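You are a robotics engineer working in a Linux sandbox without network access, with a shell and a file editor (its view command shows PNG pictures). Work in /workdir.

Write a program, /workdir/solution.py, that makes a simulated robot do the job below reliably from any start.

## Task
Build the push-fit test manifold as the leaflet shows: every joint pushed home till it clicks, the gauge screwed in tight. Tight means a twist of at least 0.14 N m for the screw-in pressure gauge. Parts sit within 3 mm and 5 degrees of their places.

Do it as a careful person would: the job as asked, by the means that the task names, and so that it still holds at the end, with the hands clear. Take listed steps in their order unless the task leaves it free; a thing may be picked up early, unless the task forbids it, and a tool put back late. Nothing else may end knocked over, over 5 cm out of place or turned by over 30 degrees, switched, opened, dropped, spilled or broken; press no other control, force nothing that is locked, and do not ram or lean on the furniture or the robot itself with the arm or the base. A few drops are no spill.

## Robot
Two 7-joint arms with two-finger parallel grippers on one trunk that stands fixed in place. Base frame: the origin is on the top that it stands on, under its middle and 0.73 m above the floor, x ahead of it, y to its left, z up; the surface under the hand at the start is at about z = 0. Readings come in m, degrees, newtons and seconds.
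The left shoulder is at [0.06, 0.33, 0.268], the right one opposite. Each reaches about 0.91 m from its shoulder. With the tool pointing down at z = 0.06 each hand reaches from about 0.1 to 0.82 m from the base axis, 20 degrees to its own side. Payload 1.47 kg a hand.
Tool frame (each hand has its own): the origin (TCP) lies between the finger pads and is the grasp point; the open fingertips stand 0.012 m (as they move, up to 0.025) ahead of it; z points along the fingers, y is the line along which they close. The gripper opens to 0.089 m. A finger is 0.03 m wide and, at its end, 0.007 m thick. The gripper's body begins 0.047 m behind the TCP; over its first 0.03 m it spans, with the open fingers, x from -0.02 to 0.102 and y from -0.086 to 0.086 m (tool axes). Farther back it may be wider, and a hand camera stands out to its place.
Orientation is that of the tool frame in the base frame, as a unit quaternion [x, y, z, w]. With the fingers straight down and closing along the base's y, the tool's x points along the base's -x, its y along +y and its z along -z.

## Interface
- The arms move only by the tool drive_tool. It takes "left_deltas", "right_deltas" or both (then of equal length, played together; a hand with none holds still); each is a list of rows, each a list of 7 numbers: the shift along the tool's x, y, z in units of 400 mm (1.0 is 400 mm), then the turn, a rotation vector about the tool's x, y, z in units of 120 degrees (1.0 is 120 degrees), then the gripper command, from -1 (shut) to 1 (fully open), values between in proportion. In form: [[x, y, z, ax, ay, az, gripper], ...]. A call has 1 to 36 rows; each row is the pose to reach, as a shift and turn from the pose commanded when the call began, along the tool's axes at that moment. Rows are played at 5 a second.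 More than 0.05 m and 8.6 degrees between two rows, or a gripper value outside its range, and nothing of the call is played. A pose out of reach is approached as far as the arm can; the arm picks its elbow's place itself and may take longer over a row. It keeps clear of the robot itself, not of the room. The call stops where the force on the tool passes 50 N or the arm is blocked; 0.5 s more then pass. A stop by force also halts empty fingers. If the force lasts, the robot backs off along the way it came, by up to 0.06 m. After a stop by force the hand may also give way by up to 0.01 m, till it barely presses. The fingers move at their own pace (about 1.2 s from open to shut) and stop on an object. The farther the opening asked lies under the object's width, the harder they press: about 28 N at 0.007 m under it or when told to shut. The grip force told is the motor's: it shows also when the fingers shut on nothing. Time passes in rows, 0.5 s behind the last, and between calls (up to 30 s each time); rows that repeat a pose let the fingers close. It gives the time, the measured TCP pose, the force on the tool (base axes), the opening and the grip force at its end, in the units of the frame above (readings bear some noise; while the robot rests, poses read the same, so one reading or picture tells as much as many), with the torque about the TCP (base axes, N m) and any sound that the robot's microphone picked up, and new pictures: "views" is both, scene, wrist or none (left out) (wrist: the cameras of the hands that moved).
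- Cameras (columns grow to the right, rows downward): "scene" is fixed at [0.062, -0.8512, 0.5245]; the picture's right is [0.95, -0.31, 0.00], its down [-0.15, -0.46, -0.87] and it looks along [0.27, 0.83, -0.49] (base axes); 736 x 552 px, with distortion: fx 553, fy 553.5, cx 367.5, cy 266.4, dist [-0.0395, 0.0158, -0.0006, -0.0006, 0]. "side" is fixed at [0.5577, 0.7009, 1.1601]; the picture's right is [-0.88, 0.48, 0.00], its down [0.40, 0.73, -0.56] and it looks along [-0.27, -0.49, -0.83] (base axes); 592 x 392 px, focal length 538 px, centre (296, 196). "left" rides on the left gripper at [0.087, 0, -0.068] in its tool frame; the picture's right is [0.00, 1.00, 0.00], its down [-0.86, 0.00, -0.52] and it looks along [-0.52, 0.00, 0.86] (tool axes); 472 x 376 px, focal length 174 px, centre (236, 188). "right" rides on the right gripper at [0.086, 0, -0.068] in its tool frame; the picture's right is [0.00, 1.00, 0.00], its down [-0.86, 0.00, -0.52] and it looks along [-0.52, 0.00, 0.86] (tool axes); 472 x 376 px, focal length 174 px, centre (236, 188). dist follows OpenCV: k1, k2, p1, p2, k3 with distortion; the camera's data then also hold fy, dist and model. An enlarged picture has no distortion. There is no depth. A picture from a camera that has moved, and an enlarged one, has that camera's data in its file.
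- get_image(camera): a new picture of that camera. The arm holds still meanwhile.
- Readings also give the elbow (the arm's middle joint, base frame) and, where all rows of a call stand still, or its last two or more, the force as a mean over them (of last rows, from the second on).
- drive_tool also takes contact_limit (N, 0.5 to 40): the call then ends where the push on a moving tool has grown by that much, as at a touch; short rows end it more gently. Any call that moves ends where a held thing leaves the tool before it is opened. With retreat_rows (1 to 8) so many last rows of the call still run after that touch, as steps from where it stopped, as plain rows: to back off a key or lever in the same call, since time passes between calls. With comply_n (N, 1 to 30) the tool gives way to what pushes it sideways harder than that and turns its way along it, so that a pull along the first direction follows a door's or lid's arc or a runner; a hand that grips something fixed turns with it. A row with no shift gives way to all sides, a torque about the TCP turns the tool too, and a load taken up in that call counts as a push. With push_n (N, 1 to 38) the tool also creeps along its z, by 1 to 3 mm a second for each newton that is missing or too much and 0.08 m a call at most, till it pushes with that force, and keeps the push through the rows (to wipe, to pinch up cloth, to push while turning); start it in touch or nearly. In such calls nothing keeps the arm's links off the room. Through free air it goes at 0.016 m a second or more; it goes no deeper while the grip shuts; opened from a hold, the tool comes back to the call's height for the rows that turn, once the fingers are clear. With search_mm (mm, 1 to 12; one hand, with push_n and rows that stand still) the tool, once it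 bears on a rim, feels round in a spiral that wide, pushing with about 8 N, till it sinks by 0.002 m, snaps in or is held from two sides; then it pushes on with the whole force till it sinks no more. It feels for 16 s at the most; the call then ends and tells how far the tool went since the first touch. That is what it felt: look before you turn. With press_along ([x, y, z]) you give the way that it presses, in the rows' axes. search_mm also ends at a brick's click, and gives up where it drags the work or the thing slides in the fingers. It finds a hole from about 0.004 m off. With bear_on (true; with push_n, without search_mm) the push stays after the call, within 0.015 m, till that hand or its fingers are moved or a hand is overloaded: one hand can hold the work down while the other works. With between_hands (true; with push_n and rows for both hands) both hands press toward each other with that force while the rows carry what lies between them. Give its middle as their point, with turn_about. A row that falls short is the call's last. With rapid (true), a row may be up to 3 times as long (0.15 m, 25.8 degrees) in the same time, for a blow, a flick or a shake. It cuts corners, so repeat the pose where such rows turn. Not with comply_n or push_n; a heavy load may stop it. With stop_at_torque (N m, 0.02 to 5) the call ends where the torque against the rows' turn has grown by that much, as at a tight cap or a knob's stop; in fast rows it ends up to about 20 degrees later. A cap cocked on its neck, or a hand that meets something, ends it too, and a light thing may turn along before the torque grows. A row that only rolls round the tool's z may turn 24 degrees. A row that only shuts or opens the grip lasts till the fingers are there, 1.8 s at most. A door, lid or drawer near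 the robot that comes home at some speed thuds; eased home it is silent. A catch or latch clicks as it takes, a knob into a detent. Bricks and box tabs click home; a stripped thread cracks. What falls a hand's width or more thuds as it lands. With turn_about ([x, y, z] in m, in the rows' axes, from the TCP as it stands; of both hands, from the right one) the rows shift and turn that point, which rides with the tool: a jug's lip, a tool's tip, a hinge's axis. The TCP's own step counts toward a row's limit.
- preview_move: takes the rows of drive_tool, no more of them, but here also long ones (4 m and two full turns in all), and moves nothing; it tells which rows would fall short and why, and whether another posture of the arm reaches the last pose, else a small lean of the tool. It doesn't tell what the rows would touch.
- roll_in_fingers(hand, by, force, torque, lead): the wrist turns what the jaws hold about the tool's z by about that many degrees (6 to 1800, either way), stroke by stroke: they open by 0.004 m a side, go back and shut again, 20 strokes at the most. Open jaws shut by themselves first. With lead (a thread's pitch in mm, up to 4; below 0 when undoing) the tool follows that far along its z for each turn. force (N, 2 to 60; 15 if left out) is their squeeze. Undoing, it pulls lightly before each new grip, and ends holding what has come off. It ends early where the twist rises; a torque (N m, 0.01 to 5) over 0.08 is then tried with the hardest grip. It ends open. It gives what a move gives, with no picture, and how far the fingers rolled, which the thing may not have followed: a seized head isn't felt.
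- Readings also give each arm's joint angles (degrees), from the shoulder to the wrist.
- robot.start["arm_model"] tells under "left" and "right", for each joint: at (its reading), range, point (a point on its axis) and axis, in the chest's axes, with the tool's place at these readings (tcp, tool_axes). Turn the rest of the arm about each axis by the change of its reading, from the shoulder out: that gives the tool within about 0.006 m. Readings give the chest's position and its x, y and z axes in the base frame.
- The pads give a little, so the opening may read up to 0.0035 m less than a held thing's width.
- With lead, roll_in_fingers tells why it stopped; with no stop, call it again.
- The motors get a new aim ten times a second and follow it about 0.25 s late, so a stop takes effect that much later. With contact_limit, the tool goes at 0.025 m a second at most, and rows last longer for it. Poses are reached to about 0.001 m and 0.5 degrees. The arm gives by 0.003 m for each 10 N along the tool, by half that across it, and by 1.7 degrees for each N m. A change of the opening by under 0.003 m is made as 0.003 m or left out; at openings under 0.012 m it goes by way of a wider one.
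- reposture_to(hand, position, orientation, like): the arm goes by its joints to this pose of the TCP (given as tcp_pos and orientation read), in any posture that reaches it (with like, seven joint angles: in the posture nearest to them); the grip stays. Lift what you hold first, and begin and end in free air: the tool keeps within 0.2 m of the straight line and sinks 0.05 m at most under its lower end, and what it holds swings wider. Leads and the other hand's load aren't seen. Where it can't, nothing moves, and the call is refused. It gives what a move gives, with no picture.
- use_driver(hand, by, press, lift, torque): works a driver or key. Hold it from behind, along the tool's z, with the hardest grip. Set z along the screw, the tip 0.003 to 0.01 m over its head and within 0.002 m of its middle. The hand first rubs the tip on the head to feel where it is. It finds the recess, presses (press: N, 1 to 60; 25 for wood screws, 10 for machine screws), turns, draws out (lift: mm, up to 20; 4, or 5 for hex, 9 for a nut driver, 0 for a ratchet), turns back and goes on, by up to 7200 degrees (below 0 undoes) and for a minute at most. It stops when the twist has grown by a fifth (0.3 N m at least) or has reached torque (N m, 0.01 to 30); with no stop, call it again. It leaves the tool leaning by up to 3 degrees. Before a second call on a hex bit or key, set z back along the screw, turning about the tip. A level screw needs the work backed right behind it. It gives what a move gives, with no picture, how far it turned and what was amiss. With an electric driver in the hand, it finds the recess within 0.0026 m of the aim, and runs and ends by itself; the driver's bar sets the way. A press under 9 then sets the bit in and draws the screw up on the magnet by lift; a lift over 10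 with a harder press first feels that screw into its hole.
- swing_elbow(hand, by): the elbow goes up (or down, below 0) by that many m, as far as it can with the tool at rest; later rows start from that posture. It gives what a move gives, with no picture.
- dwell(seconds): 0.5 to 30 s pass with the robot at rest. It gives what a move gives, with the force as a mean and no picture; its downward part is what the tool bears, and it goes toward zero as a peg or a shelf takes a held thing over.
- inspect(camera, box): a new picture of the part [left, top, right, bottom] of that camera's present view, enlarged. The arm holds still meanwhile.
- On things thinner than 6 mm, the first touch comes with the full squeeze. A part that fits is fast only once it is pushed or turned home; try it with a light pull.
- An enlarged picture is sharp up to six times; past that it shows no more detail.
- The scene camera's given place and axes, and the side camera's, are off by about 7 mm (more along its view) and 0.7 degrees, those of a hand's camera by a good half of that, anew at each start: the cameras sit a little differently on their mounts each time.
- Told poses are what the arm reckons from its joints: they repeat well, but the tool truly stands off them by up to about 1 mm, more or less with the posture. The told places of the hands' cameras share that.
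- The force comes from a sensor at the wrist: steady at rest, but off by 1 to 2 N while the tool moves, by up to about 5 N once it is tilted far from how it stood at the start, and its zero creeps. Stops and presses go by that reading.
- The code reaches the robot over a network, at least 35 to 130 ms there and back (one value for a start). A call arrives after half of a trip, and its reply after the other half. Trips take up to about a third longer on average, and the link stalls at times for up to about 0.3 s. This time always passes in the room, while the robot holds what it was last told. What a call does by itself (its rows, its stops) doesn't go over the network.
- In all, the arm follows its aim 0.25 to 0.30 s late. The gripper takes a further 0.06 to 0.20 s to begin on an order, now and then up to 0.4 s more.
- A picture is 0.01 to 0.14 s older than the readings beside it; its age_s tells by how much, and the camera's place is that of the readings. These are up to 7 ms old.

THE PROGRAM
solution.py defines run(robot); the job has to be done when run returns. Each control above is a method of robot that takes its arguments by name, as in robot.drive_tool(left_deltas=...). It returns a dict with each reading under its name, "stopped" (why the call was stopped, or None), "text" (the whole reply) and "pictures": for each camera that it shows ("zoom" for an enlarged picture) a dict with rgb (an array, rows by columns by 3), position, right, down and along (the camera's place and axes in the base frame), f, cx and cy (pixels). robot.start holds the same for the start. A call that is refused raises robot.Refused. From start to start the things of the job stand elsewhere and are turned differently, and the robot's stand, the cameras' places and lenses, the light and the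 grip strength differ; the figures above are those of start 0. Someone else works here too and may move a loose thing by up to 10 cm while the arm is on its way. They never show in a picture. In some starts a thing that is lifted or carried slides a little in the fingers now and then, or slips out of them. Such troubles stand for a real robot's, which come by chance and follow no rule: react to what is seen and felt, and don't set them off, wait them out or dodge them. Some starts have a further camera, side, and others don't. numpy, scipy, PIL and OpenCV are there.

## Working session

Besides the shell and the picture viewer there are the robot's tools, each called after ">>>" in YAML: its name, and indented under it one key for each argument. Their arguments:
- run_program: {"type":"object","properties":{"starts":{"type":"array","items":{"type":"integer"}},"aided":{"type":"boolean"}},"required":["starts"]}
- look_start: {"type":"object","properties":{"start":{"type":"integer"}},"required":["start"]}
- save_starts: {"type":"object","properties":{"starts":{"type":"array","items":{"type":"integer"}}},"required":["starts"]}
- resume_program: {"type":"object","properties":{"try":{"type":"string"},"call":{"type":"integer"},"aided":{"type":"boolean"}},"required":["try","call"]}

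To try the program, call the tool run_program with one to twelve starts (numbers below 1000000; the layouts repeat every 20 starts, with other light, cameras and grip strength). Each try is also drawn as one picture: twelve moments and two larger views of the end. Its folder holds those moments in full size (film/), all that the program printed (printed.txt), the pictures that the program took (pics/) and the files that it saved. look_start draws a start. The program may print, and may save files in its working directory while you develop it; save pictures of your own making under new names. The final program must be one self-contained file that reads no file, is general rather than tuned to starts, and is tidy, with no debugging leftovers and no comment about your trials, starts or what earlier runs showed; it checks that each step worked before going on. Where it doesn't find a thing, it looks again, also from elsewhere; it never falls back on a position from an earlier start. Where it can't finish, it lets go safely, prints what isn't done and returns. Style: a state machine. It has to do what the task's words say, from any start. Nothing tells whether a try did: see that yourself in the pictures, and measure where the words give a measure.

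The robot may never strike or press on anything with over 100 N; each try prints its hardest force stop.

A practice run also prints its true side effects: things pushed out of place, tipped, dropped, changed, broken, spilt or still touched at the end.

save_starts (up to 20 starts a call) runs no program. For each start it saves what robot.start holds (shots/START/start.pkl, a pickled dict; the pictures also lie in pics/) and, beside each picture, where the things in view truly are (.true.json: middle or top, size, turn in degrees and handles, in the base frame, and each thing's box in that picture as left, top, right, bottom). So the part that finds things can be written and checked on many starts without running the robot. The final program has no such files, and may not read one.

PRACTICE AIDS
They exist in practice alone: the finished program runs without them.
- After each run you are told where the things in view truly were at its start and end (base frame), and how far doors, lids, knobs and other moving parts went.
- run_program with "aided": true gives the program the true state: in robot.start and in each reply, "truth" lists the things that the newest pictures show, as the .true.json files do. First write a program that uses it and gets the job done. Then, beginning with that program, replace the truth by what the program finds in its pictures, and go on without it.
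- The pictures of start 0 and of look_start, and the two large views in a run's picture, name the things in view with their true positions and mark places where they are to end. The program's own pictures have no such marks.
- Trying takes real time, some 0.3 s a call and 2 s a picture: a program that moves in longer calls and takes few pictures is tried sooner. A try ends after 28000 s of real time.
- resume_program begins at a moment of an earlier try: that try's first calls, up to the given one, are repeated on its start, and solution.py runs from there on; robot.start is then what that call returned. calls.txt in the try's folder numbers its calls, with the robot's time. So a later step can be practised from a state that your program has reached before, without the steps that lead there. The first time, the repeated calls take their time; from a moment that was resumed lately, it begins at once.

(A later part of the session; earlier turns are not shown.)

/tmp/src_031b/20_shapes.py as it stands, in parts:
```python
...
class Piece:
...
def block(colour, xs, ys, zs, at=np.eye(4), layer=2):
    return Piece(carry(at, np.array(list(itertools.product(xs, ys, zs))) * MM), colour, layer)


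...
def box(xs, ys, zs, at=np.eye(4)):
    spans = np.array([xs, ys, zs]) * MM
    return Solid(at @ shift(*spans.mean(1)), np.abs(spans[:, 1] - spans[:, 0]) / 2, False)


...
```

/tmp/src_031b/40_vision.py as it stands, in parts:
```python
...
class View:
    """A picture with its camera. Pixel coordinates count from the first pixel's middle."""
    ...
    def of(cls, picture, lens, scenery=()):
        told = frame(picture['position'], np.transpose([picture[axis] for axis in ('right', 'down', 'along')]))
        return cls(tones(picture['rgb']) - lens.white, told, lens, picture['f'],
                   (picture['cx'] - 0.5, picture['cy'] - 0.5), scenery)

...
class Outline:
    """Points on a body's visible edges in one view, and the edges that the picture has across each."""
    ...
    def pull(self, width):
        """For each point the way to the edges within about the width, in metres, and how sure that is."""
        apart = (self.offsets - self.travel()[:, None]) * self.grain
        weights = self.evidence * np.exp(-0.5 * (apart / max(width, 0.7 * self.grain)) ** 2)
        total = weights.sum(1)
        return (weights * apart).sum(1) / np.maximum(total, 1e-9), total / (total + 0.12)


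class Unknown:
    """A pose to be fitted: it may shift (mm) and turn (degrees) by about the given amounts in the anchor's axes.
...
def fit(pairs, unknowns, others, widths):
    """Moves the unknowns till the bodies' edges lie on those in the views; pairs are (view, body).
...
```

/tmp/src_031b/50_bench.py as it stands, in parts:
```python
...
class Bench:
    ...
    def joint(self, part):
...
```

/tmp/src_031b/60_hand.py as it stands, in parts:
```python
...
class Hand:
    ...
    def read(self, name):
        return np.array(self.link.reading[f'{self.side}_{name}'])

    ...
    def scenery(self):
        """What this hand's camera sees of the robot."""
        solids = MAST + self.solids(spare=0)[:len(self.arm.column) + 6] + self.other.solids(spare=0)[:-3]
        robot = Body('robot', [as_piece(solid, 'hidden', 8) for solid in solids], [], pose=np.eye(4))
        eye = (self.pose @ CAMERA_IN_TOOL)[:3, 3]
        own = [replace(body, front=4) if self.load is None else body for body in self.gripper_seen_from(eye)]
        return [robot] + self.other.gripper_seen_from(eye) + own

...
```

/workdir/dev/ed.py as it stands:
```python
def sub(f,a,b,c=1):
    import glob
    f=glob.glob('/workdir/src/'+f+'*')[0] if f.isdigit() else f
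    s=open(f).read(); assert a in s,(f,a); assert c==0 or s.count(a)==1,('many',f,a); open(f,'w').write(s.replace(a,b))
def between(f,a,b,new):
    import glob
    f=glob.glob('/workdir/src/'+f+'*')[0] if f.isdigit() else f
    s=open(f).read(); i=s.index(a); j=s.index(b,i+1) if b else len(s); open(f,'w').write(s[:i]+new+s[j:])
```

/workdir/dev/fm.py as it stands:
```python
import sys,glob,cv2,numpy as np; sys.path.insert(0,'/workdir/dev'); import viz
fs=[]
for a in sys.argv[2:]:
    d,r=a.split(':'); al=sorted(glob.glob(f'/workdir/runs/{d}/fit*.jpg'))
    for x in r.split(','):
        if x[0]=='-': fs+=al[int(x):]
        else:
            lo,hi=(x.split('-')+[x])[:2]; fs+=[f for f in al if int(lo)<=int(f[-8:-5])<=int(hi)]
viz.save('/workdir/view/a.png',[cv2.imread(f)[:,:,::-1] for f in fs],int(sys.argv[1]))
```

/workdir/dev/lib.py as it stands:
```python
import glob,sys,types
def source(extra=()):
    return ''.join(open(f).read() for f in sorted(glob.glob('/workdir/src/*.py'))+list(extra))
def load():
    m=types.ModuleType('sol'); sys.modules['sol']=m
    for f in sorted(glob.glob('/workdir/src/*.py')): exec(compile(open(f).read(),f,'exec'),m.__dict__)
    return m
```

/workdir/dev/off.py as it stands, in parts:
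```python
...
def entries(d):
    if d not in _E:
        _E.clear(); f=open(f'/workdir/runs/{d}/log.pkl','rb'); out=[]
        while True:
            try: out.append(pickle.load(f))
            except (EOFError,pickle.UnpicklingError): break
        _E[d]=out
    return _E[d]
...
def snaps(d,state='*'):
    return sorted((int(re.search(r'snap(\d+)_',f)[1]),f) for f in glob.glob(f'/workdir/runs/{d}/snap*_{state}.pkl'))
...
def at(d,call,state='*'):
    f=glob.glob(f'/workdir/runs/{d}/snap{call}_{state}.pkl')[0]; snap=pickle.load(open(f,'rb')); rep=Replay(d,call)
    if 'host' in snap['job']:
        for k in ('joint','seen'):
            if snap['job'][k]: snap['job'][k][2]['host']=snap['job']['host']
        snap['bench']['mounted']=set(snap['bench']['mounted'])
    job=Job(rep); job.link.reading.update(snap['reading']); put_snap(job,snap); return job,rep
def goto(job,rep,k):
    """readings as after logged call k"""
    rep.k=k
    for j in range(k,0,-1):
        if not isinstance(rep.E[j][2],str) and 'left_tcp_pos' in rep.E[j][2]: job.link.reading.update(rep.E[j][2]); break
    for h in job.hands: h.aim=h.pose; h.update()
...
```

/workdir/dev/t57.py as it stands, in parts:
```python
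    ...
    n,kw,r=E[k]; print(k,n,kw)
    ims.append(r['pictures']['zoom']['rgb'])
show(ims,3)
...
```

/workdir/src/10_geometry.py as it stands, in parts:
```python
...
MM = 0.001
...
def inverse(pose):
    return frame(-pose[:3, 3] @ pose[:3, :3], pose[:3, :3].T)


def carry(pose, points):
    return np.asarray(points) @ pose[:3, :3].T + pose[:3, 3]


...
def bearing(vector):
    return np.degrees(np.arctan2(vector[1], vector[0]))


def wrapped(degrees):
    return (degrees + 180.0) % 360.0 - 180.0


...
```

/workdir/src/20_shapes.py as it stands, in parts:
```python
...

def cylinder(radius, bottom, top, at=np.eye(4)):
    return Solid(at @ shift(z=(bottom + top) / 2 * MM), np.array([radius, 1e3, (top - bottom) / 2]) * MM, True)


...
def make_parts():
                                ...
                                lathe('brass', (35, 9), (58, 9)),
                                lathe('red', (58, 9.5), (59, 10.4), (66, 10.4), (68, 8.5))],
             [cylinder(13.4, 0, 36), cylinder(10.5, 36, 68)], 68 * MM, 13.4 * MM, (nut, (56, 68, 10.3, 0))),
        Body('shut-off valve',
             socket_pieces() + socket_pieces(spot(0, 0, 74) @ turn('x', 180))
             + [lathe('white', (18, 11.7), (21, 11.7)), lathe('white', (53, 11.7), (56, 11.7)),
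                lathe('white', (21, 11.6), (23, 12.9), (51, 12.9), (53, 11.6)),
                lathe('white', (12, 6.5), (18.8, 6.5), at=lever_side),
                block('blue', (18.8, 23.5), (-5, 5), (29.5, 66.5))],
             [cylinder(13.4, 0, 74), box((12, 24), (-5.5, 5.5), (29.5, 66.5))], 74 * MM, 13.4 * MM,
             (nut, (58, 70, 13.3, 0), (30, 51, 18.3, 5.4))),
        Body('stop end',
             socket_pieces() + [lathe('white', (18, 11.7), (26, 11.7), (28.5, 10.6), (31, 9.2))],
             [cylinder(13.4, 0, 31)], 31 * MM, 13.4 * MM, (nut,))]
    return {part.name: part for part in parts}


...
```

```bash
cd /workdir; f() { sed -n "$2" runs/032_start$1/log.txt | sed 's/  */ /g; s/\[ /[/g; s/ \]/]/g' | cut -c1-${W:-210}; }; f 168 '880,955p'; echo; f 168 '1073,1110p'
```

```text
525 drive l 1 t 1025.8 [265. 143.2 225.2] F [0.6 0. -0.5] T [-0.03 0.06 -0.01] w 0.0385 0.0 
526 drive l 4 t 1027.2 [265.1 143.3 275.7] F [0.8 0. -0.7] T [-0.02 0.07 -0.02] w 0.0385 0.0 
== check stop end call 526
== next_step stop end call 526
== check shut-off valve call 526
527 repos l 0 t 1030.3 [219.7 520.3 430.3] F [0.7 0. -1.1] T [-0.01 0.1 -0.03] w 0.0385 0.1 [-44 -30 0 109 -7 112 150] 
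528 drive l 1 t 1031.2 [220.1 520. 430.1] F [0.4 0. -0.6] T [-0.03 0.04 -0.02] w 0.0385 0.0 
529 repos r 0 t 1035.7 [247. 145.8 295.2] F [0.1 0. -0.1] T [0. 0.03 0.01] w 0.0467 0.1 [70 3 4 104 -14 70 -102] 
530 drive r 1 t 1036.5 [247.1 145.6 295.2] F [0.1 0.1 -0.1] T [-0.01 0.04 0.01] w 0.0467 0.0 
 fit 117 shut-off valve support 0.68 moved [-0.3 0.6 0.1] [0.5 -0.3 -3.3] at [264.4 145.9 107.1] lean 0.6
 fit 117 blue pipe support 0.82 moved [0. 0. 0.] [0. 0. 0.] at [264.7 146. 52.] lean 0.0
== twist shut-off valve call 531
532 repos r 0 t 1045.1 [328. -470.5 359.9] F [0.2 0.3 -0.5] T [-0.03 0.05 0.03] w 0.0467 0.1 [-17 -17 -5 111 -7 105 82] 
533 repos r 0 t 1047.3 [219.8 -520.1 430.2] F [0.1 0.1 -0.2] T [-0.01 0.04 0.02] w 0.0467 0.1 [-44 -29 1 109 -7 112 150] 
534 drive r 1 t 1048.1 [220. -520.1 430.1] F [0. -0.2 -0.3] T [0.05 0.02 0.01] w 0.0467 0.1 
535 repos l 0 t 1051.5 [316.1 175.8 205.2] F [0.8 -0.1 -0.3] T [-0.03 0.09 -0.08] w 0.0385 0.0 [4 -4 5 130 27 92 30] 
536 drive l 1 t 1052.5 [316.3 175.8 205.2] F [0.7 0. -0.4] T [-0.04 0.08 -0.06] w 0.0465 0.2 
537 drive l 4 t 1053.9 [276.3 152.4 159.4] F [0.6 0. -0.3] T [-0.04 0.07 -0.06] w 0.0465 0.0 
538 drive l 1 t 1054.8 [276.3 152.1 151.5] F [0.5 -0.2 -0.5] T [-0.04 0.06 -0.06] w 0.0465 0.0 
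539 drive l 10 {'contact_limit': 6} t 1057.4 [275.9 152.4 123.9] F [0.6 0. -0.1] T [-0.04 0.06 -0.06] w 0.0465 0.1 
540 drive l 1 t 1058.9 [276.3 151.9 124.] F [1.7 -2. -0.1] T [-0.08 0.04 -0.01] w 0.026 27.8 
541 drive l 3 t 1060.1 [275.9 152.5 124.1] F [1.3 -3.3 0.] T [-0.09 0.05 -0.09] w 0.026 27.9 
542 drive l 1 t 1061.5 [275.7 153.5 124.] F [0.3 0. -0.4] T [-0.05 0.04 -0.04] w 0.0473 0.0 
543 drive l 5 t 1063.2 [275.6 153.2 159.1] F [0.6 0. -0.3] T [-0.05 0.06 -0.06] w 0.0473 0.1 
544 drive l 4 t 1064.6 [313.9 178.6 205.2] F [0.4 -0.1 -0.6] T [-0.04 0.06 -0.06] w 0.0473 0.1 
== check shut-off valve call 544
545 repos l 0 t 1066.6 [350.9 187.2 241.8] F [0.8 -0.2 -0.4] T [-0.03 0.08 -0.07] w 0.0473 0.0 [10 -14 0 130 22 85 9] 
546 repos l 0 t 1068.3 [237.4 136.4 357.] F [0.8 -0.3 -0.6] T [0.04 0.1 -0.01] w 0.0473 0.1 [23 -28 20 119 4 105 -37] 
547 repos l 0 t 1070.2 [249.6 137.6 295.] F [0.5 -0.1 -0.9] T [0. 0.01 -0.01] w 0.0473 0.0 [56 -44 0 143 -13 80 -92] 
548 drive l 1 t 1071.1 [249.5 137.6 294.9] F [0.6 -0.2 -0.9] T [0.03 0.02 0.] w 0.0473 0.0 
 fit 118 shut-off valve support 0.72 moved [-0.2 0.7 0.9] [0.7 -0.5 3.] at [264.2 145.6 107.9] lean 0.8
 fit 118 blue pipe support 0.81 moved [0. 0. 0.] [0. 0. 0.] at [264.7 146. 52.] lean 0.0
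== twist shut-off valve call 549
550 repos l 0 t 1080.8 [220.2 520.2 429.9] F [0.8 -0.4 -0.5] T [0.04 0.1 -0.04] w 0.0473 0.1 [-44 -29 1 109 -7 112 150] 
551 drive l 1 t 1081.7 [220.4 520.1 429.9] F [0.7 -0.4 -0.5] T [0.03 0.08 -0.04] w 0.0473 0.0 
552 repos r 0 t 1084.4 [254.2 99.4 532.3] F [0.2 0.1 -0.4] T [0.03 0.05 0.02] w 0.0467 0.2 [33 -4 9 85 48 97 60] 
553 repos r 0 t 1086.1 [321.8 130.6 204.2] F [-0.3 0.4 -0.6] T [-0.02 0.05 0.04] w 0.0467 0.0 [44 29 0 87 37 90 50] 
554 drive r 1 t 1086.9 [321.9 130.7 204.6] F [0. 0.3 -0.6] T [-0.01 0.07 0.03] w 0.0467 0.1 
555 drive r 4 t 1088.3 [277.3 142.7 158.8] F [0. 0.2 0.] T [-0.01 0.01 0.02] w 0.0467 0.1 
556 drive r 1 t 1089.2 [277.5 142.7 151.7] F [-0.2 -0.1 -0.4] T [0.02 0.03 -0.01] w 0.0467 0.0 
557 drive r 10 {'contact_limit': 6} t 1091.8 [277.5 142.2 123.7] F [0.1 0. -0.7] T [0.02 0.08 0.] w 0.0467 0.0 
558 drive r 1 t 1093.5 [277.4 141.8 123.8] F [-0.6 -1.7 0.3] T [0.02 0.04 -0.02] w 0.0255 27.9 
559 drive r 3 t 1094.7 [277.3 141.2 124.] F [-0.1 -1.3 -0.6] T [-0.01 0.07 0.11] w 0.0255 28.0 
560 drive r 1 t 1095.9 [277. 142.3 123.9] F [-0.2 0. -0.5] T [0.02 0.03 0.] w 0.0467 0.1 
561 drive r 5 t 1097.6 [276.9 142.1 158.6] F [-0.2 0.1 -0.5] T [0.01 0.04 0.] w 0.0467 0.1 
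562 drive r 4 t 1099.0 [320.8 127.2 204.9] F [-0.1 -0.1 -0.5] T [0.03 0.05 -0.02] w 0.0467 0.1 
== check shut-off valve call 562
563 repos r 0 t 1102.6 [461.8 -265.2 195.1] F [0.2 0.1 -0.4] T [-0.03 0.03 -0.01] w 0.0467 0.1 [31 1 -3 125 -37 75 -57] 
564 repos r 0 t 1104.6 [369.4 -311.6 280.7] F [0.4 0. 0.] T [-0.01 0.07 -0.01] w 0.0467 0.1 [29 -10 -19 117 -9 100 2] 
565 repos r 0 t 1107.5 [247.2 145.9 294.6] F [-0.1 0.1 0.] T [-0.02 -0.01 0.01] w 0.0467 0.1 [60 3 14 104 -14 70 -102] 
566 drive r 1 t 1108.3 [247.2 146. 294.5] F [0. 0.3 -0.3] T [-0.04 0. 0.] w 0.0467 0.1 
 fit 119 shut-off valve support 0.67 moved [-0.3 0.6 0.3] [0.4 -0.6 -2.3] at [264.4 145.9 107.3] lean 0.7
 fit 119 blue pipe support 0.84 moved [0. 0. 0.] [0. 0. 0.] at [264.7 146. 52.] lean 0.0
== twist shut-off valve call 567
568 repos r 0 t 1114.1 [321.9 53.8 421.8] F [0.3 0.2 -0.3] T [-0.02 0.06 0.02] w 0.0467 0.2 [30 -6 17 94 16 87 -141] 
569 repos r 0 t 1120.6 [219.6 -520.1 430.4] F [0. 0. -0.2] T [0.01 0.01 0.] w 0.0467 0.0 [-44 -30 0 109 -7 112 150] 
570 drive r 1 t 1121.4 [219.8 -519.9 430.3] F [0.2 0.3 -0.4] T [-0.04 0.05 0.01] w 0.0467 0.0 
571 repos l 0 t 1124.6 [315.4 174.6 204.2] F [0.6 0.1 -0.6] T [-0.06 0.09 -0.04] w 0.0473 0.1 [7 -4 2 130 27 92 31] 
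572 drive l 1 t 1125.5 [315.5 175. 204.4] F [0.7 0.1 -0.7] T [-0.07 0.11 -0.06] w 0.0473 0.0 
573 drive l 4 t 1126.9 [275.5 152.6 158.5] F [0.4 -0.2 -0.7] T [-0.04 0.09 -0.07] w 0.0473 0.1 
574 drive l 1 t 1127.8 [276. 152.7 152.2] F [0.4 0.3 -0.2] T [-0.07 0.04 -0.02] w 0.0473 0.0 
575 drive l 10 {'contact_limit': 6} t 1130.4 [276. 152.3 123.5] F [0.4 0.2 -0.5] T [-0.06 0.07 -0.04] w 0.0473 0.0 
576 drive l 1 t 1131.8 [276.3 151.8 123.4] F [1.8 -1.9 -0.5] T [-0.11 0.08 -0.01] w 0.026 28.0 
577 drive l 3 t 1133.1 [275.9 152.3 123.4] F [1.8 -3.3 -0.7] T [-0.11 0.12 -0.09] w 0.026 28.1 
578 drive l 1 t 1134.3 [275.8 153.4 123.4] F [0.5 0.1 -0.6] T [-0.07 0.08 -0.05] w 0.0467 0.1 
579 drive l 6 t 1136.1 [275.8 152.8 159.3] F [0.5 0. -0.6] T [-0.05 0.08 -0.06] w 0.0467 0.0 
580 drive l 4 t 1137.6 [314.5 178.2 205.3] F [0.4 -0.2 -0.8] T [-0.04 0.1 -0.07] w 0.0467 0.0 
== check shut-off valve call 580
581 repos l 0 t 1140.6 [438.3 257.7 286.2] F [0.7 0.1 -0.9] T [0.04 0.03 0.02] w 0.0467 0.1 [48 -17 -16 128 -39 80 -49] 
582 repos l 0 t 1142.4 [249.5 137.1 294.6] F [0.5 -0.1 -1.] T [0.02 0.01 -0.01] w 0.0467 0.1 [57 -44 0 144 -13 80 -91] 
583 drive l 1 t 1143.3 [249.9 137.2 294.5] F [0.6 0. -0.8] T [0. 0.04 -0.01] w 0.0467 0.1 
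 fit 120 shut-off valve support 0.72 moved [-0.3 0.5 1.5] [0.3 -0.7 2.9] at [264. 145.5 108.5] lean 0.8
 fit 120 blue pipe support 0.84 moved [0. 0. 0.] [0. 0. 0.] at [264.7 146. 52.] lean 0.0
== twist shut-off valve call 584
585 repos l 0 t 1152.2 [219.7 520.5 429.6] F [0.6 -0.1 -0.6] T [0. 0.09 -0.03] w 0.0467 0.1 [-45 -29 2 109 -6 112 149] 
586 drive l 1 t 1153.0 [219.9 520.4 429.7] F [0.6 -0.2 -0.5] T [0.01 0.08 -0.04] w 0.0467 0.1 

== twist shut-off valve call 686
687 repos l 0 t 1352.7 [219.6 520.1 430.3] F [0.8 -0.3 -1.1] T [0.03 0.12 -0.05] w 0.0467 0.1 [-44 -30 1 109 -6 112 150] 
688 drive l 1 t 1353.5 [219.7 520.1 430.2] F [0.7 -0.3 -1.2] T [0.03 0.11 -0.05] w 0.0467 0.1 
689 repos r 0 t 1355.8 [433.6 -173.6 223.1] F [0.3 0.1 -0.4] T [0.05 0.05 0.03] w 0.0467 0.0 [29 11 -30 113 40 95 92] 
690 repos r 0 t 1358.3 [321.9 129.9 204.6] F [0.4 0.1 -0.1] T [0. 0.05 0.02] w 0.0467 0.0 [46 29 -2 87 38 91 50] 
691 drive r 1 t 1359.9 [321.8 131.2 204.9] F [0.1 0.1 -0.1] T [0.01 0.03 0.01] w 0.0467 0.1 
692 drive r 4 t 1361.3 [277.1 142.8 159.2] F [0. -0.1 0.] T [0.03 0. -0.02] w 0.0467 0.0 
693 drive r 1 t 1362.2 [277.3 142.8 151.6] F [-0.2 -0.1 -0.2] T [0.02 0.01 -0.01] w 0.0467 0.1 
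694 drive r 10 {'contact_limit': 6} t 1364.8 [277.2 142.6 123.6] F [0.1 -0.2 -0.1] T [0.04 0.02 -0.01] w 0.0467 0.0 
695 drive r 1 t 1366.2 [277.2 142. 123.6] F [-0.5 -2.4 0.6] T [0.01 0.05 0.03] w 0.0255 27.9 
696 drive r 3 t 1367.5 [276.8 141.2 123.7] F [0.1 -0.3 -0.1] T [0.01 0.04 0.09] w 0.0255 28.1 
697 drive r 1 t 1368.7 [277.5 142.6 123.6] F [-0.1 -0.1 -0.3] T [0.03 0.02 -0.01] w 0.0467 0.0 
698 drive r 6 t 1370.5 [277.1 142.3 159.4] F [0.2 0.2 -0.4] T [0. 0.06 0.03] w 0.0467 0.0 
699 drive r 4 t 1372.0 [321.3 127.7 205.1] F [-0.2 -0.2 -0.3] T [0.04 0.01 -0.04] w 0.0467 0.2 
== check shut-off valve call 699
700 repos r 0 t 1374.5 [315.3 153.8 525.9] F [0.3 -0.2 0.] T [0.04 0.05 0.02] w 0.0467 0.1 [46 2 13 74 8 80 4] 
701 repos r 0 t 1377.5 [247.6 146.1 294.2] F [0. -0.2 -0.1] T [0.05 0.01 0.02] w 0.0467 0.1 [71 3 3 104 -13 70 -102] 
702 drive r 1 t 1378.3 [247.8 146.2 294.5] F [0. 0.1 0.2] T [0. 0.01 0.01] w 0.0467 0.1 
 fit 127 shut-off valve support 0.67 moved [0.1 0.6 1.2] [0. -1.1 1.2] at [264. 145.8 108.2] lean 1.1
 fit 127 blue pipe support 0.83 moved [0. 0. 0.] [0. 0. 0.] at [264.7 146. 52.] lean 0.0
== next_step shut-off valve call 703
== finish shut-off valve call 703
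704 repos r 0 t 1386.2 [177.5 -46.5 769.9] F [0.2 0.3 -0.1] T [-0.02 0.03 0.02] w 0.0467 0.0 [23 -23 18 53 18 102 157] 
705 repos r 0 t 1388.3 [219.4 -519.8 429.3] F [0.2 0. -0.2] T [0.01 0.05 0.01] w 0.0467 0.1 [-43 -30 0 109 -6 112 150] 
706 drive r 1 t 1389.2 [219.4 -519.5 429.8] F [0.1 0.2 -0.4] T [0. 0.03 0.01] w 0.0467 0.2 
```

```bash
cd /workdir; grep -A0 "fit .* shut-off valve support" runs/032_start168/log.txt | tail -14 | sed 's/  */ /g' | cut -c1-130; cd dev; cat > t58.py <<'E'
from off import *
truth={'032_start164':-88,'032_start161':-89,'032_start165':-88,'032_start168':-91,'032_start170':-88,'032_start171':-91,'032_start175':-90}
for d,t in truth.items():
    out=[]
    for c,f in snaps(d):
        s=pickle.load(open(f,'rb'))
        if s['job']['part']==('@body','shut-off valve') and s['state'] in('twist','next_step','finish','check') and s['job']['seated']:
            p=s['bodies']['shut-off valve'][0]; m=s['bodies']['manifold'][0]
            out.append(f"{s['state'][:2]}{wrapped(bearing(p[:3,0])-180):.1f}")
    print(d,'man %.2f'%bearing(m[:3,0]),'truth',t+90,' '.join(out))
E
python t58.py
```

```text
--
 fit 121 shut-off valve support 0.67 moved [0.2 0.6 0.8] [-0. -0.9 -2.4] at [264.1 145.8 107.8] lean 0.9
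--
 fit 122 shut-off valve support 0.72 moved [ 0.2 -0. 1.1] [ 0. -0.9 2.7] at [264.1 145.5 108.1] lean 0.9
--
 fit 123 shut-off valve support 0.68 moved [0.9 0.5 1.2] [-0.2 -1. -2.2] at [264. 145.8 108.2] lean 1.0
--
 fit 124 shut-off valve support 0.72 moved [ 0. -0.1 1.4] [ 0.2 -0.9 2.6] at [264. 145.5 108.4] lean 0.9
--
 fit 125 shut-off valve support 0.68 moved [0.3 0.6 0.7] [ 0. -0.9 -2.5] at [264.2 145.8 107.7] lean 0.9
--
 fit 126 shut-off valve support 0.72 moved [ 0.1 -0. 1.3] [ 0.1 -1. 2.8] at [264.1 145.5 108.3] lean 1.0
--
 fit 127 shut-off valve support 0.67 moved [0.1 0.6 1.2] [ 0. -1.1 1.2] at [264. 145.8 108.2] lean 1.1
032_start164 man -0.07 truth 2 ch77.8 tw78.1 ch-0.1 ne-0.1 ch-0.1 tw-3.6 ch-0.6 fi-0.4 ne-0.4
032_start161 man -0.17 truth 1 ch61.0 tw63.8 ch-0.1 tw3.8 ch0.1 tw-2.8 ch-0.4 ne-0.4 ch-0.4 tw3.0 ch-0.2 tw-2.7 ch-0.1 fi-0.8 ne-0.8
032_start165 man -0.15 truth 2 ch48.9 tw53.4 ch-0.1 ne0.7 ch0.7 tw-3.2 ch-0.4 fi0.6 ne0.6
032_start168 man 0.09 truth -1 ch64.1 tw63.8 ch0.1 tw3.0 ch-0.1 ne0.2 ch0.2 tw-3.3 ch-0.3 tw3.0 ch0.7 tw-2.3 ch0.2 tw2.9 ch0.1 tw-2.4 ch-0.3 tw2.7 ch0.3 tw-2.2 ch-0.1 tw2.6 ch0.1 tw-2.5 ch-0.3 tw2.8 ch0.3 fi1.2 ne1.2
032_start170 man -0.07 truth 2 ch61.8 tw64.5 ch-0.2 ne0.9 ch0.9 fi1.1 ne1.1
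032_start171 man -0.08 truth -1 ch120.3 tw120.5 ch0.2 tw5.8 ch0.0 ne0.1 ch0.1 tw-3.3 ch-0.7 tw3.0 ch0.1 fi0.5 ne0.5
032_start175 man -0.06 truth 0 ch60.7 tw63.1 ch-0.1 ne-1.8 ch-1.8 fi1.3 ne1.3
```

```bash
cd /workdir; python dev/fm.py 4 032_start168:117-124
```

```text
(no output)
```

View /workdir/view/a.png

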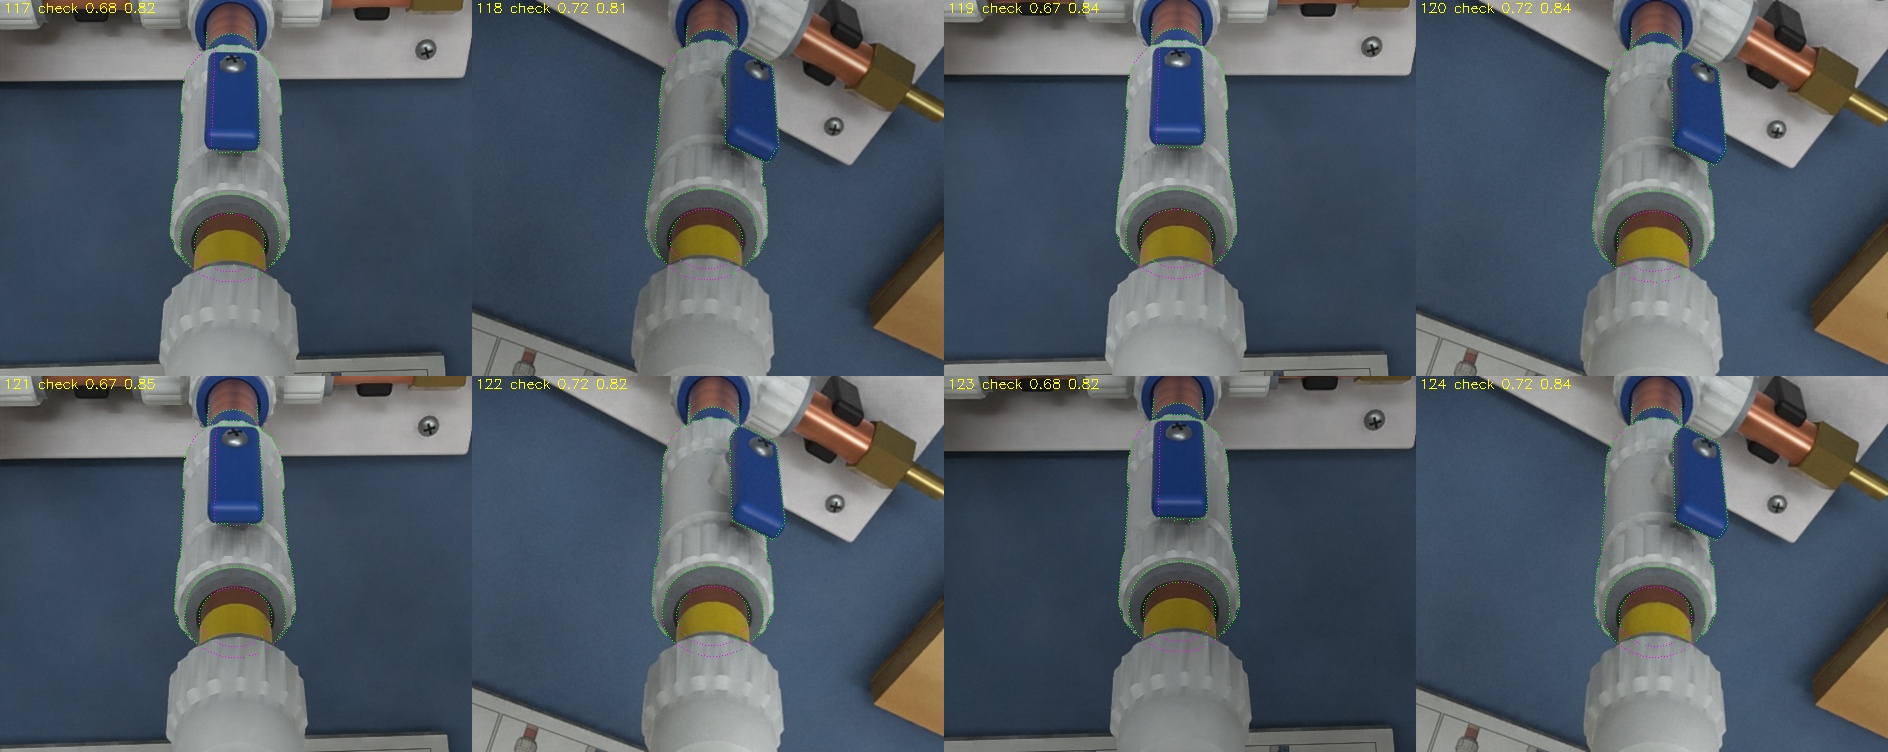

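```bash
cd /workdir/dev; cat > t59.py <<'E'
from off import *
import scipy.optimize as so
cases=[]
for d in ['032_start164','032_start161','032_start165','032_start168','032_start170','032_start171','032_start175']:
    E=entries(d); sn=snaps(d); n=0
    for i,(c,f) in enumerate(sn):
        s=pickle.load(open(f,'rb'))
        if s['job']['part']==('@body','shut-off valve') and s['state']=='check' and n<5:
            k=next(j for j in range(c+1,c+12) if E[j][0]=='inspect'); n+=1
            job,rep=at(d,c,'check'); goto(job,rep,k-1); h=job.hands[E[k][1]['camera']=='left']
            view=View.of(E[k][2]['pictures']['zoom'],h.lens,h.scenery())
            nxt=[pickle.load(open(f2,'rb')) for c2,f2 in sn if c2==k]
            pose=nxt[0]['bodies']['shut-off valve'][0]
            cases.append((d,view,job.part,job.joint.host,job.bench.known(job.part,job.joint.host),pose))
print(len(cases))
def run(lv,verbose=False):
    out=[]
    for d,view,part,host,known,pose in cases:
        found,base=replace(part,front=2,pose=pose,pieces=part.pieces[:-1]+[lv]),replace(host); told=view.told
        fit([(view,found),(view,base)],[Unknown(found,'pose',(1,1,3),(1,1,6),found.pose),Unknown(view,'told',1.0,.12,view.told)],known+[base,found],(2.5,1.2,.6,.3))
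        only=replace(found,pieces=[lv],front=3); o=Outline(view,only,[found],.001)
        w,s=o.pull(.0006)
        loc=o.points*1000
        def m(sel): return np.average(w[sel],weights=s[sel]+1e-6)*1000 if sel.sum()>3 else np.nan
        zmid=(loc[:,2]>32)&(loc[:,2]<63)
        rel=carry(inverse(found.pose),view.pose[:3,3])
        out.append((o.pull(.00035)[1].mean(),wrapped(bearing(found.pose[:3,0])-180),bearing(rel),m(zmid&(loc[:,1]>0)),m(zmid&(loc[:,1]<0)),m(loc[:,2]<31),m(loc[:,2]>64.5)))
        view.told=told
        if verbose: print(d,np.round(out[-1],2))
    return np.array(out)
for hw in (5,5.4,5.7,6):
    r=run(block('blue',(18.8,23.5),(-hw,hw),(29.5,66.5)),hw==5.7); print(hw,np.nanmean(r,0).round(2))
E
python t59.py
```

```text
29
5 [ 0.66 17.76 -4.77  0.22  0.45  0.01  0.01]
5.4 [ 0.82 17.22 -4.25  0.19  0.22 -0.15  0.04]
032_start164 [ 0.83 76.39 -0.46  0.07  0.05 -0.09 -0.1 ]
032_start164 [ 0.82 -1.64  1.42  0.01  0.01 -0.03 -0.09]
032_start164 [ 0.85 -1.85 -1.01  0.04  0.06 -0.18 -0.06]
032_start164 [ 0.84  1.27 -2.52  0.02  0.04 -0.16 -0.08]
032_start161 [ 0.83 62.08 -1.49  0.03 -0.   -0.18 -0.17]
032_start161 [ 0.82  2.28 -3.48 -0.02  0.01 -0.12 -0.17]
032_start161 [ 0.83 -1.35  1.46  0.02  0.01 -0.13 -0.16]
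032_start161 [ 0.82  1.01 -2.19  0.01  0.   -0.13 -0.14]
032_start161 [ 0.83  1.34 -2.65  0.01  0.02 -0.23 -0.12]
032_start165 [ 0.84 51.82 -6.09 -0.01  0.01 -0.1  -0.1 ]
032_start165 [ 0.84 -1.14 -1.68  0.05  0.08 -0.13 -0.05]
032_start165 [ 0.86 -1.3  -0.45  0.09  0.09 -0.16 -0.02]
032_start165 [  0.73   1.44 -33.26  -0.51  -0.26  -0.14  -0.19]
032_start168 [ 0.83 62.05  1.25  0.09  0.03 -0.18 -0.15]
032_start168 [ 0.85  1.24 -1.31  0.06  0.09 -0.15 -0.07]
032_start168 [ 0.85 -1.49  0.55  0.06  0.06 -0.16 -0.09]
032_start168 [ 0.85 -1.47  0.65  0.07  0.08 -0.22 -0.03]
032_start168 [ 0.75  2.55 25.45 -0.26 -0.38 -0.21 -0.19]
032_start170 [ 0.85 62.68 -1.99  0.05  0.05 -0.19 -0.08]
032_start170 [  0.74   1.35 -30.82  -0.48  -0.32  -0.13  -0.21]
032_start170 [  0.76   1.69 -29.98  -0.45  -0.27  -0.19  -0.2 ]
032_start171 [  0.81 119.    -0.93   0.03   0.06  -0.09  -0.11]
032_start171 [ 0.8   4.14 -3.71 -0.01  0.02 -0.01 -0.11]
032_start171 [ 0.8  -1.59  2.27  0.04  0.02 -0.   -0.09]
032_start171 [ 0.85 -1.34  2.33  0.13  0.08 -0.13  0.  ]
032_start171 [ 0.84  1.28 -2.05  0.02  0.05 -0.18 -0.08]
032_start175 [ 0.83 61.23 -1.7   0.04  0.06 -0.05 -0.05]
032_start175 [  0.76  -1.41 -29.4   -0.37  -0.27  -0.05  -0.1 ]
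032_start175 [ 0.85 -0.58 -1.45  0.08  0.1  -0.12 -0.  ]
5.7 [ 0.82 17.23 -4.25 -0.04 -0.01 -0.13 -0.1 ]
6 [ 0.78 17.42 -4.42 -0.24 -0.17 -0.07 -0.21]
```

```bash
cd /workdir/dev; python - <<'E'
s=open('t59.py').read()
s=s[:s.index('for hw in')]+'''
def lever(x0,x1,hw,c,z0=29.6,z1=66.4):
    return Piece(np.vstack([block('blue',(x0,x1),(-hw+c,hw-c),(z0+c/2,z1-c/2)).corners,block('blue',(x0+c,x1-c),(-hw,hw),(z0,z1)).corners]),'blue')
for a in [(18.8,23.5,5.75,1.0),(18.8,23.5,5.75,1.5),(19,23.5,5.75,1.2),(19,24,5.75,1.5),(18.5,23.5,5.75,1.5),(19,23.3,5.75,1.2)]:
    r=run(lever(*a)); ob=np.abs(r[:,2])>20; print(a,np.nanmean(r[~ob],0).round(2),np.nanmean(r[ob],0).round(2),r[ob,1].round(1))
'''
open('t60.py','w').write(s)
E
python t60.py
```

```text
29
(18.8, 23.5, 5.75, 1.0) [ 0.86 20.63 -1.08  0.07  0.07  0.    0.05] [  0.84   0.83 -19.14   0.12   0.08   0.01   0.08] [ 0.8  2.8  1.   1.2 -1.6]
(18.8, 23.5, 5.75, 1.5) [ 0.86 20.65 -1.09  0.1   0.09  0.09  0.16] [  0.76   0.63 -18.83   0.43   0.28   0.13   0.24] [ 0.4  3.1  0.7  0.8 -1.8]
(19, 23.5, 5.75, 1.2) [ 0.86 20.64 -1.09  0.09  0.09  0.06  0.17] [  0.8    0.66 -18.89   0.31   0.2    0.09   0.25] [ 0.4  3.1  0.8  0.9 -1.8]
(19, 24, 5.75, 1.5) [ 0.85 20.63 -1.08  0.11  0.11 -0.05  0.21] [  0.79   0.51 -18.78   0.34   0.23  -0.01   0.28] [ 0.2  3.3  0.5  0.6 -2.1]
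(18.5, 23.5, 5.75, 1.5) [ 0.86 20.65 -1.09  0.08  0.08  0.06  0.04] [  0.81   0.8  -19.05   0.33   0.21   0.08   0.09] [ 0.7  2.8  1.   1.1 -1.6]
(19, 23.3, 5.75, 1.2) [ 0.85 20.65 -1.09  0.09  0.08  0.12  0.19] [  0.77   0.66 -18.85   0.37   0.23   0.16   0.28] [ 0.5  3.   0.7  0.9 -1.8]
```

```bash
cd /workdir; python - <<'E'
import sys; sys.path.insert(0,'dev')
from ed import *
sub('20',"""                block('blue', (18.8, 23.5), (-5, 5), (29.5, 66.5))],
             [cylinder(13.4, 0, 74), box((12, 24), (-5.5, 5.5), (29.5, 66.5))], 74 * MM, 13.4 * MM,""",
"""                merged(block('blue', (18.8, 23.5), (-4.9, 4.9), (30, 66)),
                       block('blue', (19.7, 22.6), (-5.8, 5.8), (29.6, 66.4)))],
             [cylinder(13.4, 0, 74), box((12, 24), (-5.8, 5.8), (29.5, 66.5))], 74 * MM, 13.4 * MM,""")
sub('20',"""def cylinder(radius""","""def merged(first, second):
    return replace(first, corners=np.vstack([first.corners, second.corners]))


def cylinder(radius""")
E
f() { sed -n "$2" runs/032_start$1/log.txt | sed 's/  */ /g; s/\[ /[/g; s/ \]/]/g' | cut -c1-${W:-170}; }; f 175 '466,540p' | grep -v "resemb"
```

```text
 fit 68 gauge support 0.66 moved [-0.3 0.1 1.2] [0. 0.2 -0.] at [315.6 101.1 193.2] lean 0.2
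 fit 68 gauge fitting support 0.87 moved [0. 0. 0.] [0. 0. 0.] at [315.9 101.1 162.] lean 0.0
== next_step gauge call 273
== search relief valve call 273
== approach relief valve call 273
274 drive r 1 t 612.7 [378. 65.3 341.7] F [-0.7 1.6 0.8] T [-0.24 -0.13 0.08] w 0.0328 0.1 
275 repos r 0 t 617.4 [311.8 -320.5 115.] F [-0.8 1.7 0.3] T [-0.21 -0.07 -0.06] w 0.0328 0.0 [-18 -6 -11 151 36 74 -132] 
276 drive r 1 t 618.3 [311.8 -320.5 115.] F [-0.8 1.7 0.3] T [-0.2 -0.08 -0.06] w 0.0328 0.0 
 fit 69 relief valve support 0.58 moved [0.1 0.9 2.2] [4. -0.2 -0.1] at [297.9 -206. 21.1] lean 95.8
 fit 70 relief valve support 0.67 moved [0.9 0.4 2.3] [3.9 0. -1.6] at [298.1 -206.5 20.7] lean 93.9
 fit 71 relief valve support 0.33 moved [-1.2 -0.9 -0.6] [1.1 2. -2.6] at [293.4 -275.2 17.4] lean 85.1
== grip relief valve call 277 pitch -45 [-20. 0. 67.] cost 2.57 right
278 drive r 5 t 621.3 [301.7 -274.8 70.7] F [-0.9 1.7 0.5] T [-0.22 -0.1 -0.07] w 0.0328 0.0 
 fit 72 relief valve support 0.71 moved [-0.1 0.1 0.4] [0.5 0.1 -0.1] at [298. -206.5 20.3] lean 94.4
 fit 72 relief valve support 0.63 moved [-0.1 0.1 0.4] [0.5 0.1 -0.1] at [298. -206.5 20.3] lean 94.4
280 drive r 1 t 622.6 [300.9 -274.8 62.4] F [-0.7 1.6 -0.1] T [-0.15 -0.06 -0.04] w 0.0328 0.1 
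281 drive r 10 {'contact_limit': 6} t 625.7 [301.8 -275.3 37.2] F [-1.4 1.8 2.2] T [-0.18 -0.07 -0.02] w 0.0328 0.1 stopped in row 10 (right hand): the force on the tool 
!! setback the fingers met something on their way down to the relief valve
== recover relief valve call 281
282 drive r 5 t 627.4 [301.6 -275. 68.5] F [-0.6 1.6 0.2] T [-0.18 -0.05 -0.04] w 0.0328 0.0 
283 drive r 4 t 629.6 [310.2 -323.4 109.1] F [-0.8 1.8 0.4] T [-0.22 -0.08 -0.06] w 0.0328 0.1 
284 drive l 1 t 630.5 [219.6 520.5 429.7] F [0.1 0.7 -0.1] T [-0.12 0.01 0.04] w 0.0384 0.1 
== search relief valve call 284
== approach relief valve call 284
285 repos r 0 t 635.2 [298.5 -263.1 92.2] F [-0.8 1.3 0.5] T [-0.19 -0.1 -0.01] w 0.0328 0.0 [-16 -12 7 158 36 63 -126] 
286 repos r 0 t 641.5 [220.4 -480. 430.3] F [-0.1 0.7 0.5] T [-0.11 -0.03 0.01] w 0.0328 0.0 [-38 -34 1 112 -5 114 156] 
287 drive r 1 t 642.4 [220.5 -479.9 430.1] F [-0.2 0.8 0.5] T [-0.11 -0.05 0.01] w 0.0328 0.2 
288 repos l 0 t 644.7 [553.5 262.6 315.1] F [-2.5 -1.7 -2.] T [0.3 -0.44 -0.03] w 0.0384 0.1 [-16 -18 31 133 -44 38 160] 
289 repos l 0 t 647.1 [298.1 -191.4 139.1] F [0.4 0.3 0.6] T [-0.04 0.06 -0.01] w 0.0384 0.0 [64 19 0 110 7 42 147] 
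290 drive l 1 t 648.4 [298.1 -190.3 138.9] F [0.5 0.3 0.7] T [-0.03 0.07 -0.02] w 0.0465 0.1 
 fit 73 relief valve support 0.69 moved [0.3 0.5 -0.2] [-0.4 0.1 -0.3] at [298.1 -203.6 20.3] lean 94.1
 fit 74 relief valve support 0.70 moved [2. -0.4 2.5] [4.2 -0. -2.] at [298.2 -203.2 20.9] lean 94.2
 fit 75 relief valve support 0.31 moved [2.8 1.7 -1.7] [3. 1.6 1.3] at [297. -268.7 16.3] lean 83.0
292 repos l 0 t 653.5 [515.4 315.9 386.8] F [0.3 0.2 1.1] T [0.02 0.05 -0.01] w 0.0465 0.1 [10 -9 -14 102 12 81 148] 
293 repos l 0 t 656.1 [220.4 520.4 430.3] F [0.1 0.9 0.2] T [-0.13 -0.01 0.04] w 0.0465 0.0 [-44 -29 0 109 -7 112 150] 
294 drive l 1 t 657.0 [220.3 520.4 430.3] F [0. 0.8 0.1] T [-0.12 -0.02 0.04] w 0.0465 0.1 
295 repos r 0 t 659.0 [319.1 -208.3 133.9] F [-0.2 0.5 0.7] T [-0.08 -0.06 0.02] w 0.0328 0.0 [19 -18 0 150 10 61 104] 
296 drive r 1 t 660.2 [319.1 -208.5 133.8] F [-0.2 0.4 0.7] T [-0.07 -0.06 0.01] w 0.0468 0.1 
 fit 76 relief valve support 0.67 moved [0.3 0.4 0.2] [0.3 -0.2 0.2] at [298.3 -206. 20.2] lean 94.3
 fit 77 relief valve support 0.65 moved [0.7 0.1 2.4] [4.2 -0. -1.7] at [298.4 -206.3 20.8] lean 94.2
 fit 78 relief valve support 0.35 moved [-1.1 -0.3 -1.4] [2.5 1.6 -2.5] at [293.3 -274. 16.6] lean 83.3
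298 repos r 0 t 666.5 [219.5 -480.5 430.3] F [-0.4 0.5 0.6] T [-0.08 -0.07 0.] w 0.0468 0.1 [-38 -34 1 112 -5 114 156] 
299 drive r 1 t 667.4 [220.6 -480.6 429.9] F [-0.3 0.5 0.8] T [-0.09 -0.07 0.01] w 0.0468 0.1 
300 repos l 0 t 670.6 [441. 19.9 394.6] F [-0.8 -0.9 -1.7] T [0.17 -0.19 0.] w 0.0465 0.1 [29 1 19 90 -19 87 140] 
301 repos l 0 t 672.4 [298.9 -190.9 138.7] F [0.8 0.5 0.2] T [-0.08 0.12 -0.03] w 0.0465 0.1 [65 19 -1 110 8 41 147] 
302 drive l 1 t 674.0 [298.6 -192. 139.1] F [0.6 0.4 0.7] T [-0.05 0.09 -0.02] w 0.0465 0.0 
 fit 79 relief valve support 0.70 moved [0.7 0.1 -0.1] [-0.2 0.2 -0.3] at [298.2 -203.6 20.2] lean 94.1
 fit 80 relief valve support 0.70 moved [1.7 -0.5 2.5] [4.2 0. -2.] at [298.3 -203.1 20.9] lean 94.2
 fit 81 relief valve support 0.30 moved [2.1 1.9 -1.9] [3.2 1.5 0.7] at [296.3 -268.6 16.2] lean 82.7
304 repos l 0 t 679.3 [475.6 71.7 233.2] F [0. 0.5 -0.1] T [-0.07 0. -0.01] w 0.0465 0.1 [35 3 -5 113 6 63 143] 
305 repos l 0 t 681.8 [218.9 520.2 430.5] F [0.1 0.7 0.] T [-0.11 0. 0.04] w 0.0465 0.1 [-44 -30 0 109 -7 112 150] 
306 drive l 1 t 682.7 [219.9 520. 430.2] F [0. 0.7 0.] T [-0.11 -0.01 0.04] w 0.0465 0.0 
307 repos r 0 t 684.6 [319.3 -208.2 133.9] F [-0.1 0.9 0.8] T [-0.14 -0.04 0.02] w 0.0468 0.0 [19 -18 0 150 10 61 104] 
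308 drive r 1 t 685.5 [319.6 -208.5 134.1] F [-0.1 0.9 0.9] T [-0.15 -0.05 0.02] w 0.0468 0.0 
 fit 82 relief valve support 0.66 moved [0.2 0.4 0.1] [0.2 -0.1 0.3] at [298.3 -206. 20.2] lean 94.3
 fit 83 relief valve support 0.68 moved [1.1 0.2 1.8] [3.2 0. -1.4] at [298.2 -206.1 20.2] lean 93.2
 fit 84 relief valve support 0.35 moved [-1.4 -0.2 -1.6] [2.7 1.4 -2.8] at [293.2 -273.9 16.5] lean 83.0
310 repos r 0 t 691.8 [220.2 -480.4 430.2] F [-0.6 0.7 0.8] T [-0.1 -0.1 0.] w 0.0468 0.1 [-38 -34 1 112 -5 115 156] 
311 drive r 1 t 692.6 [220.5 -480.1 430.] F [-0.5 0.7 0.9] T [-0.12 -0.1 0.] w 0.0468 0.1 
```

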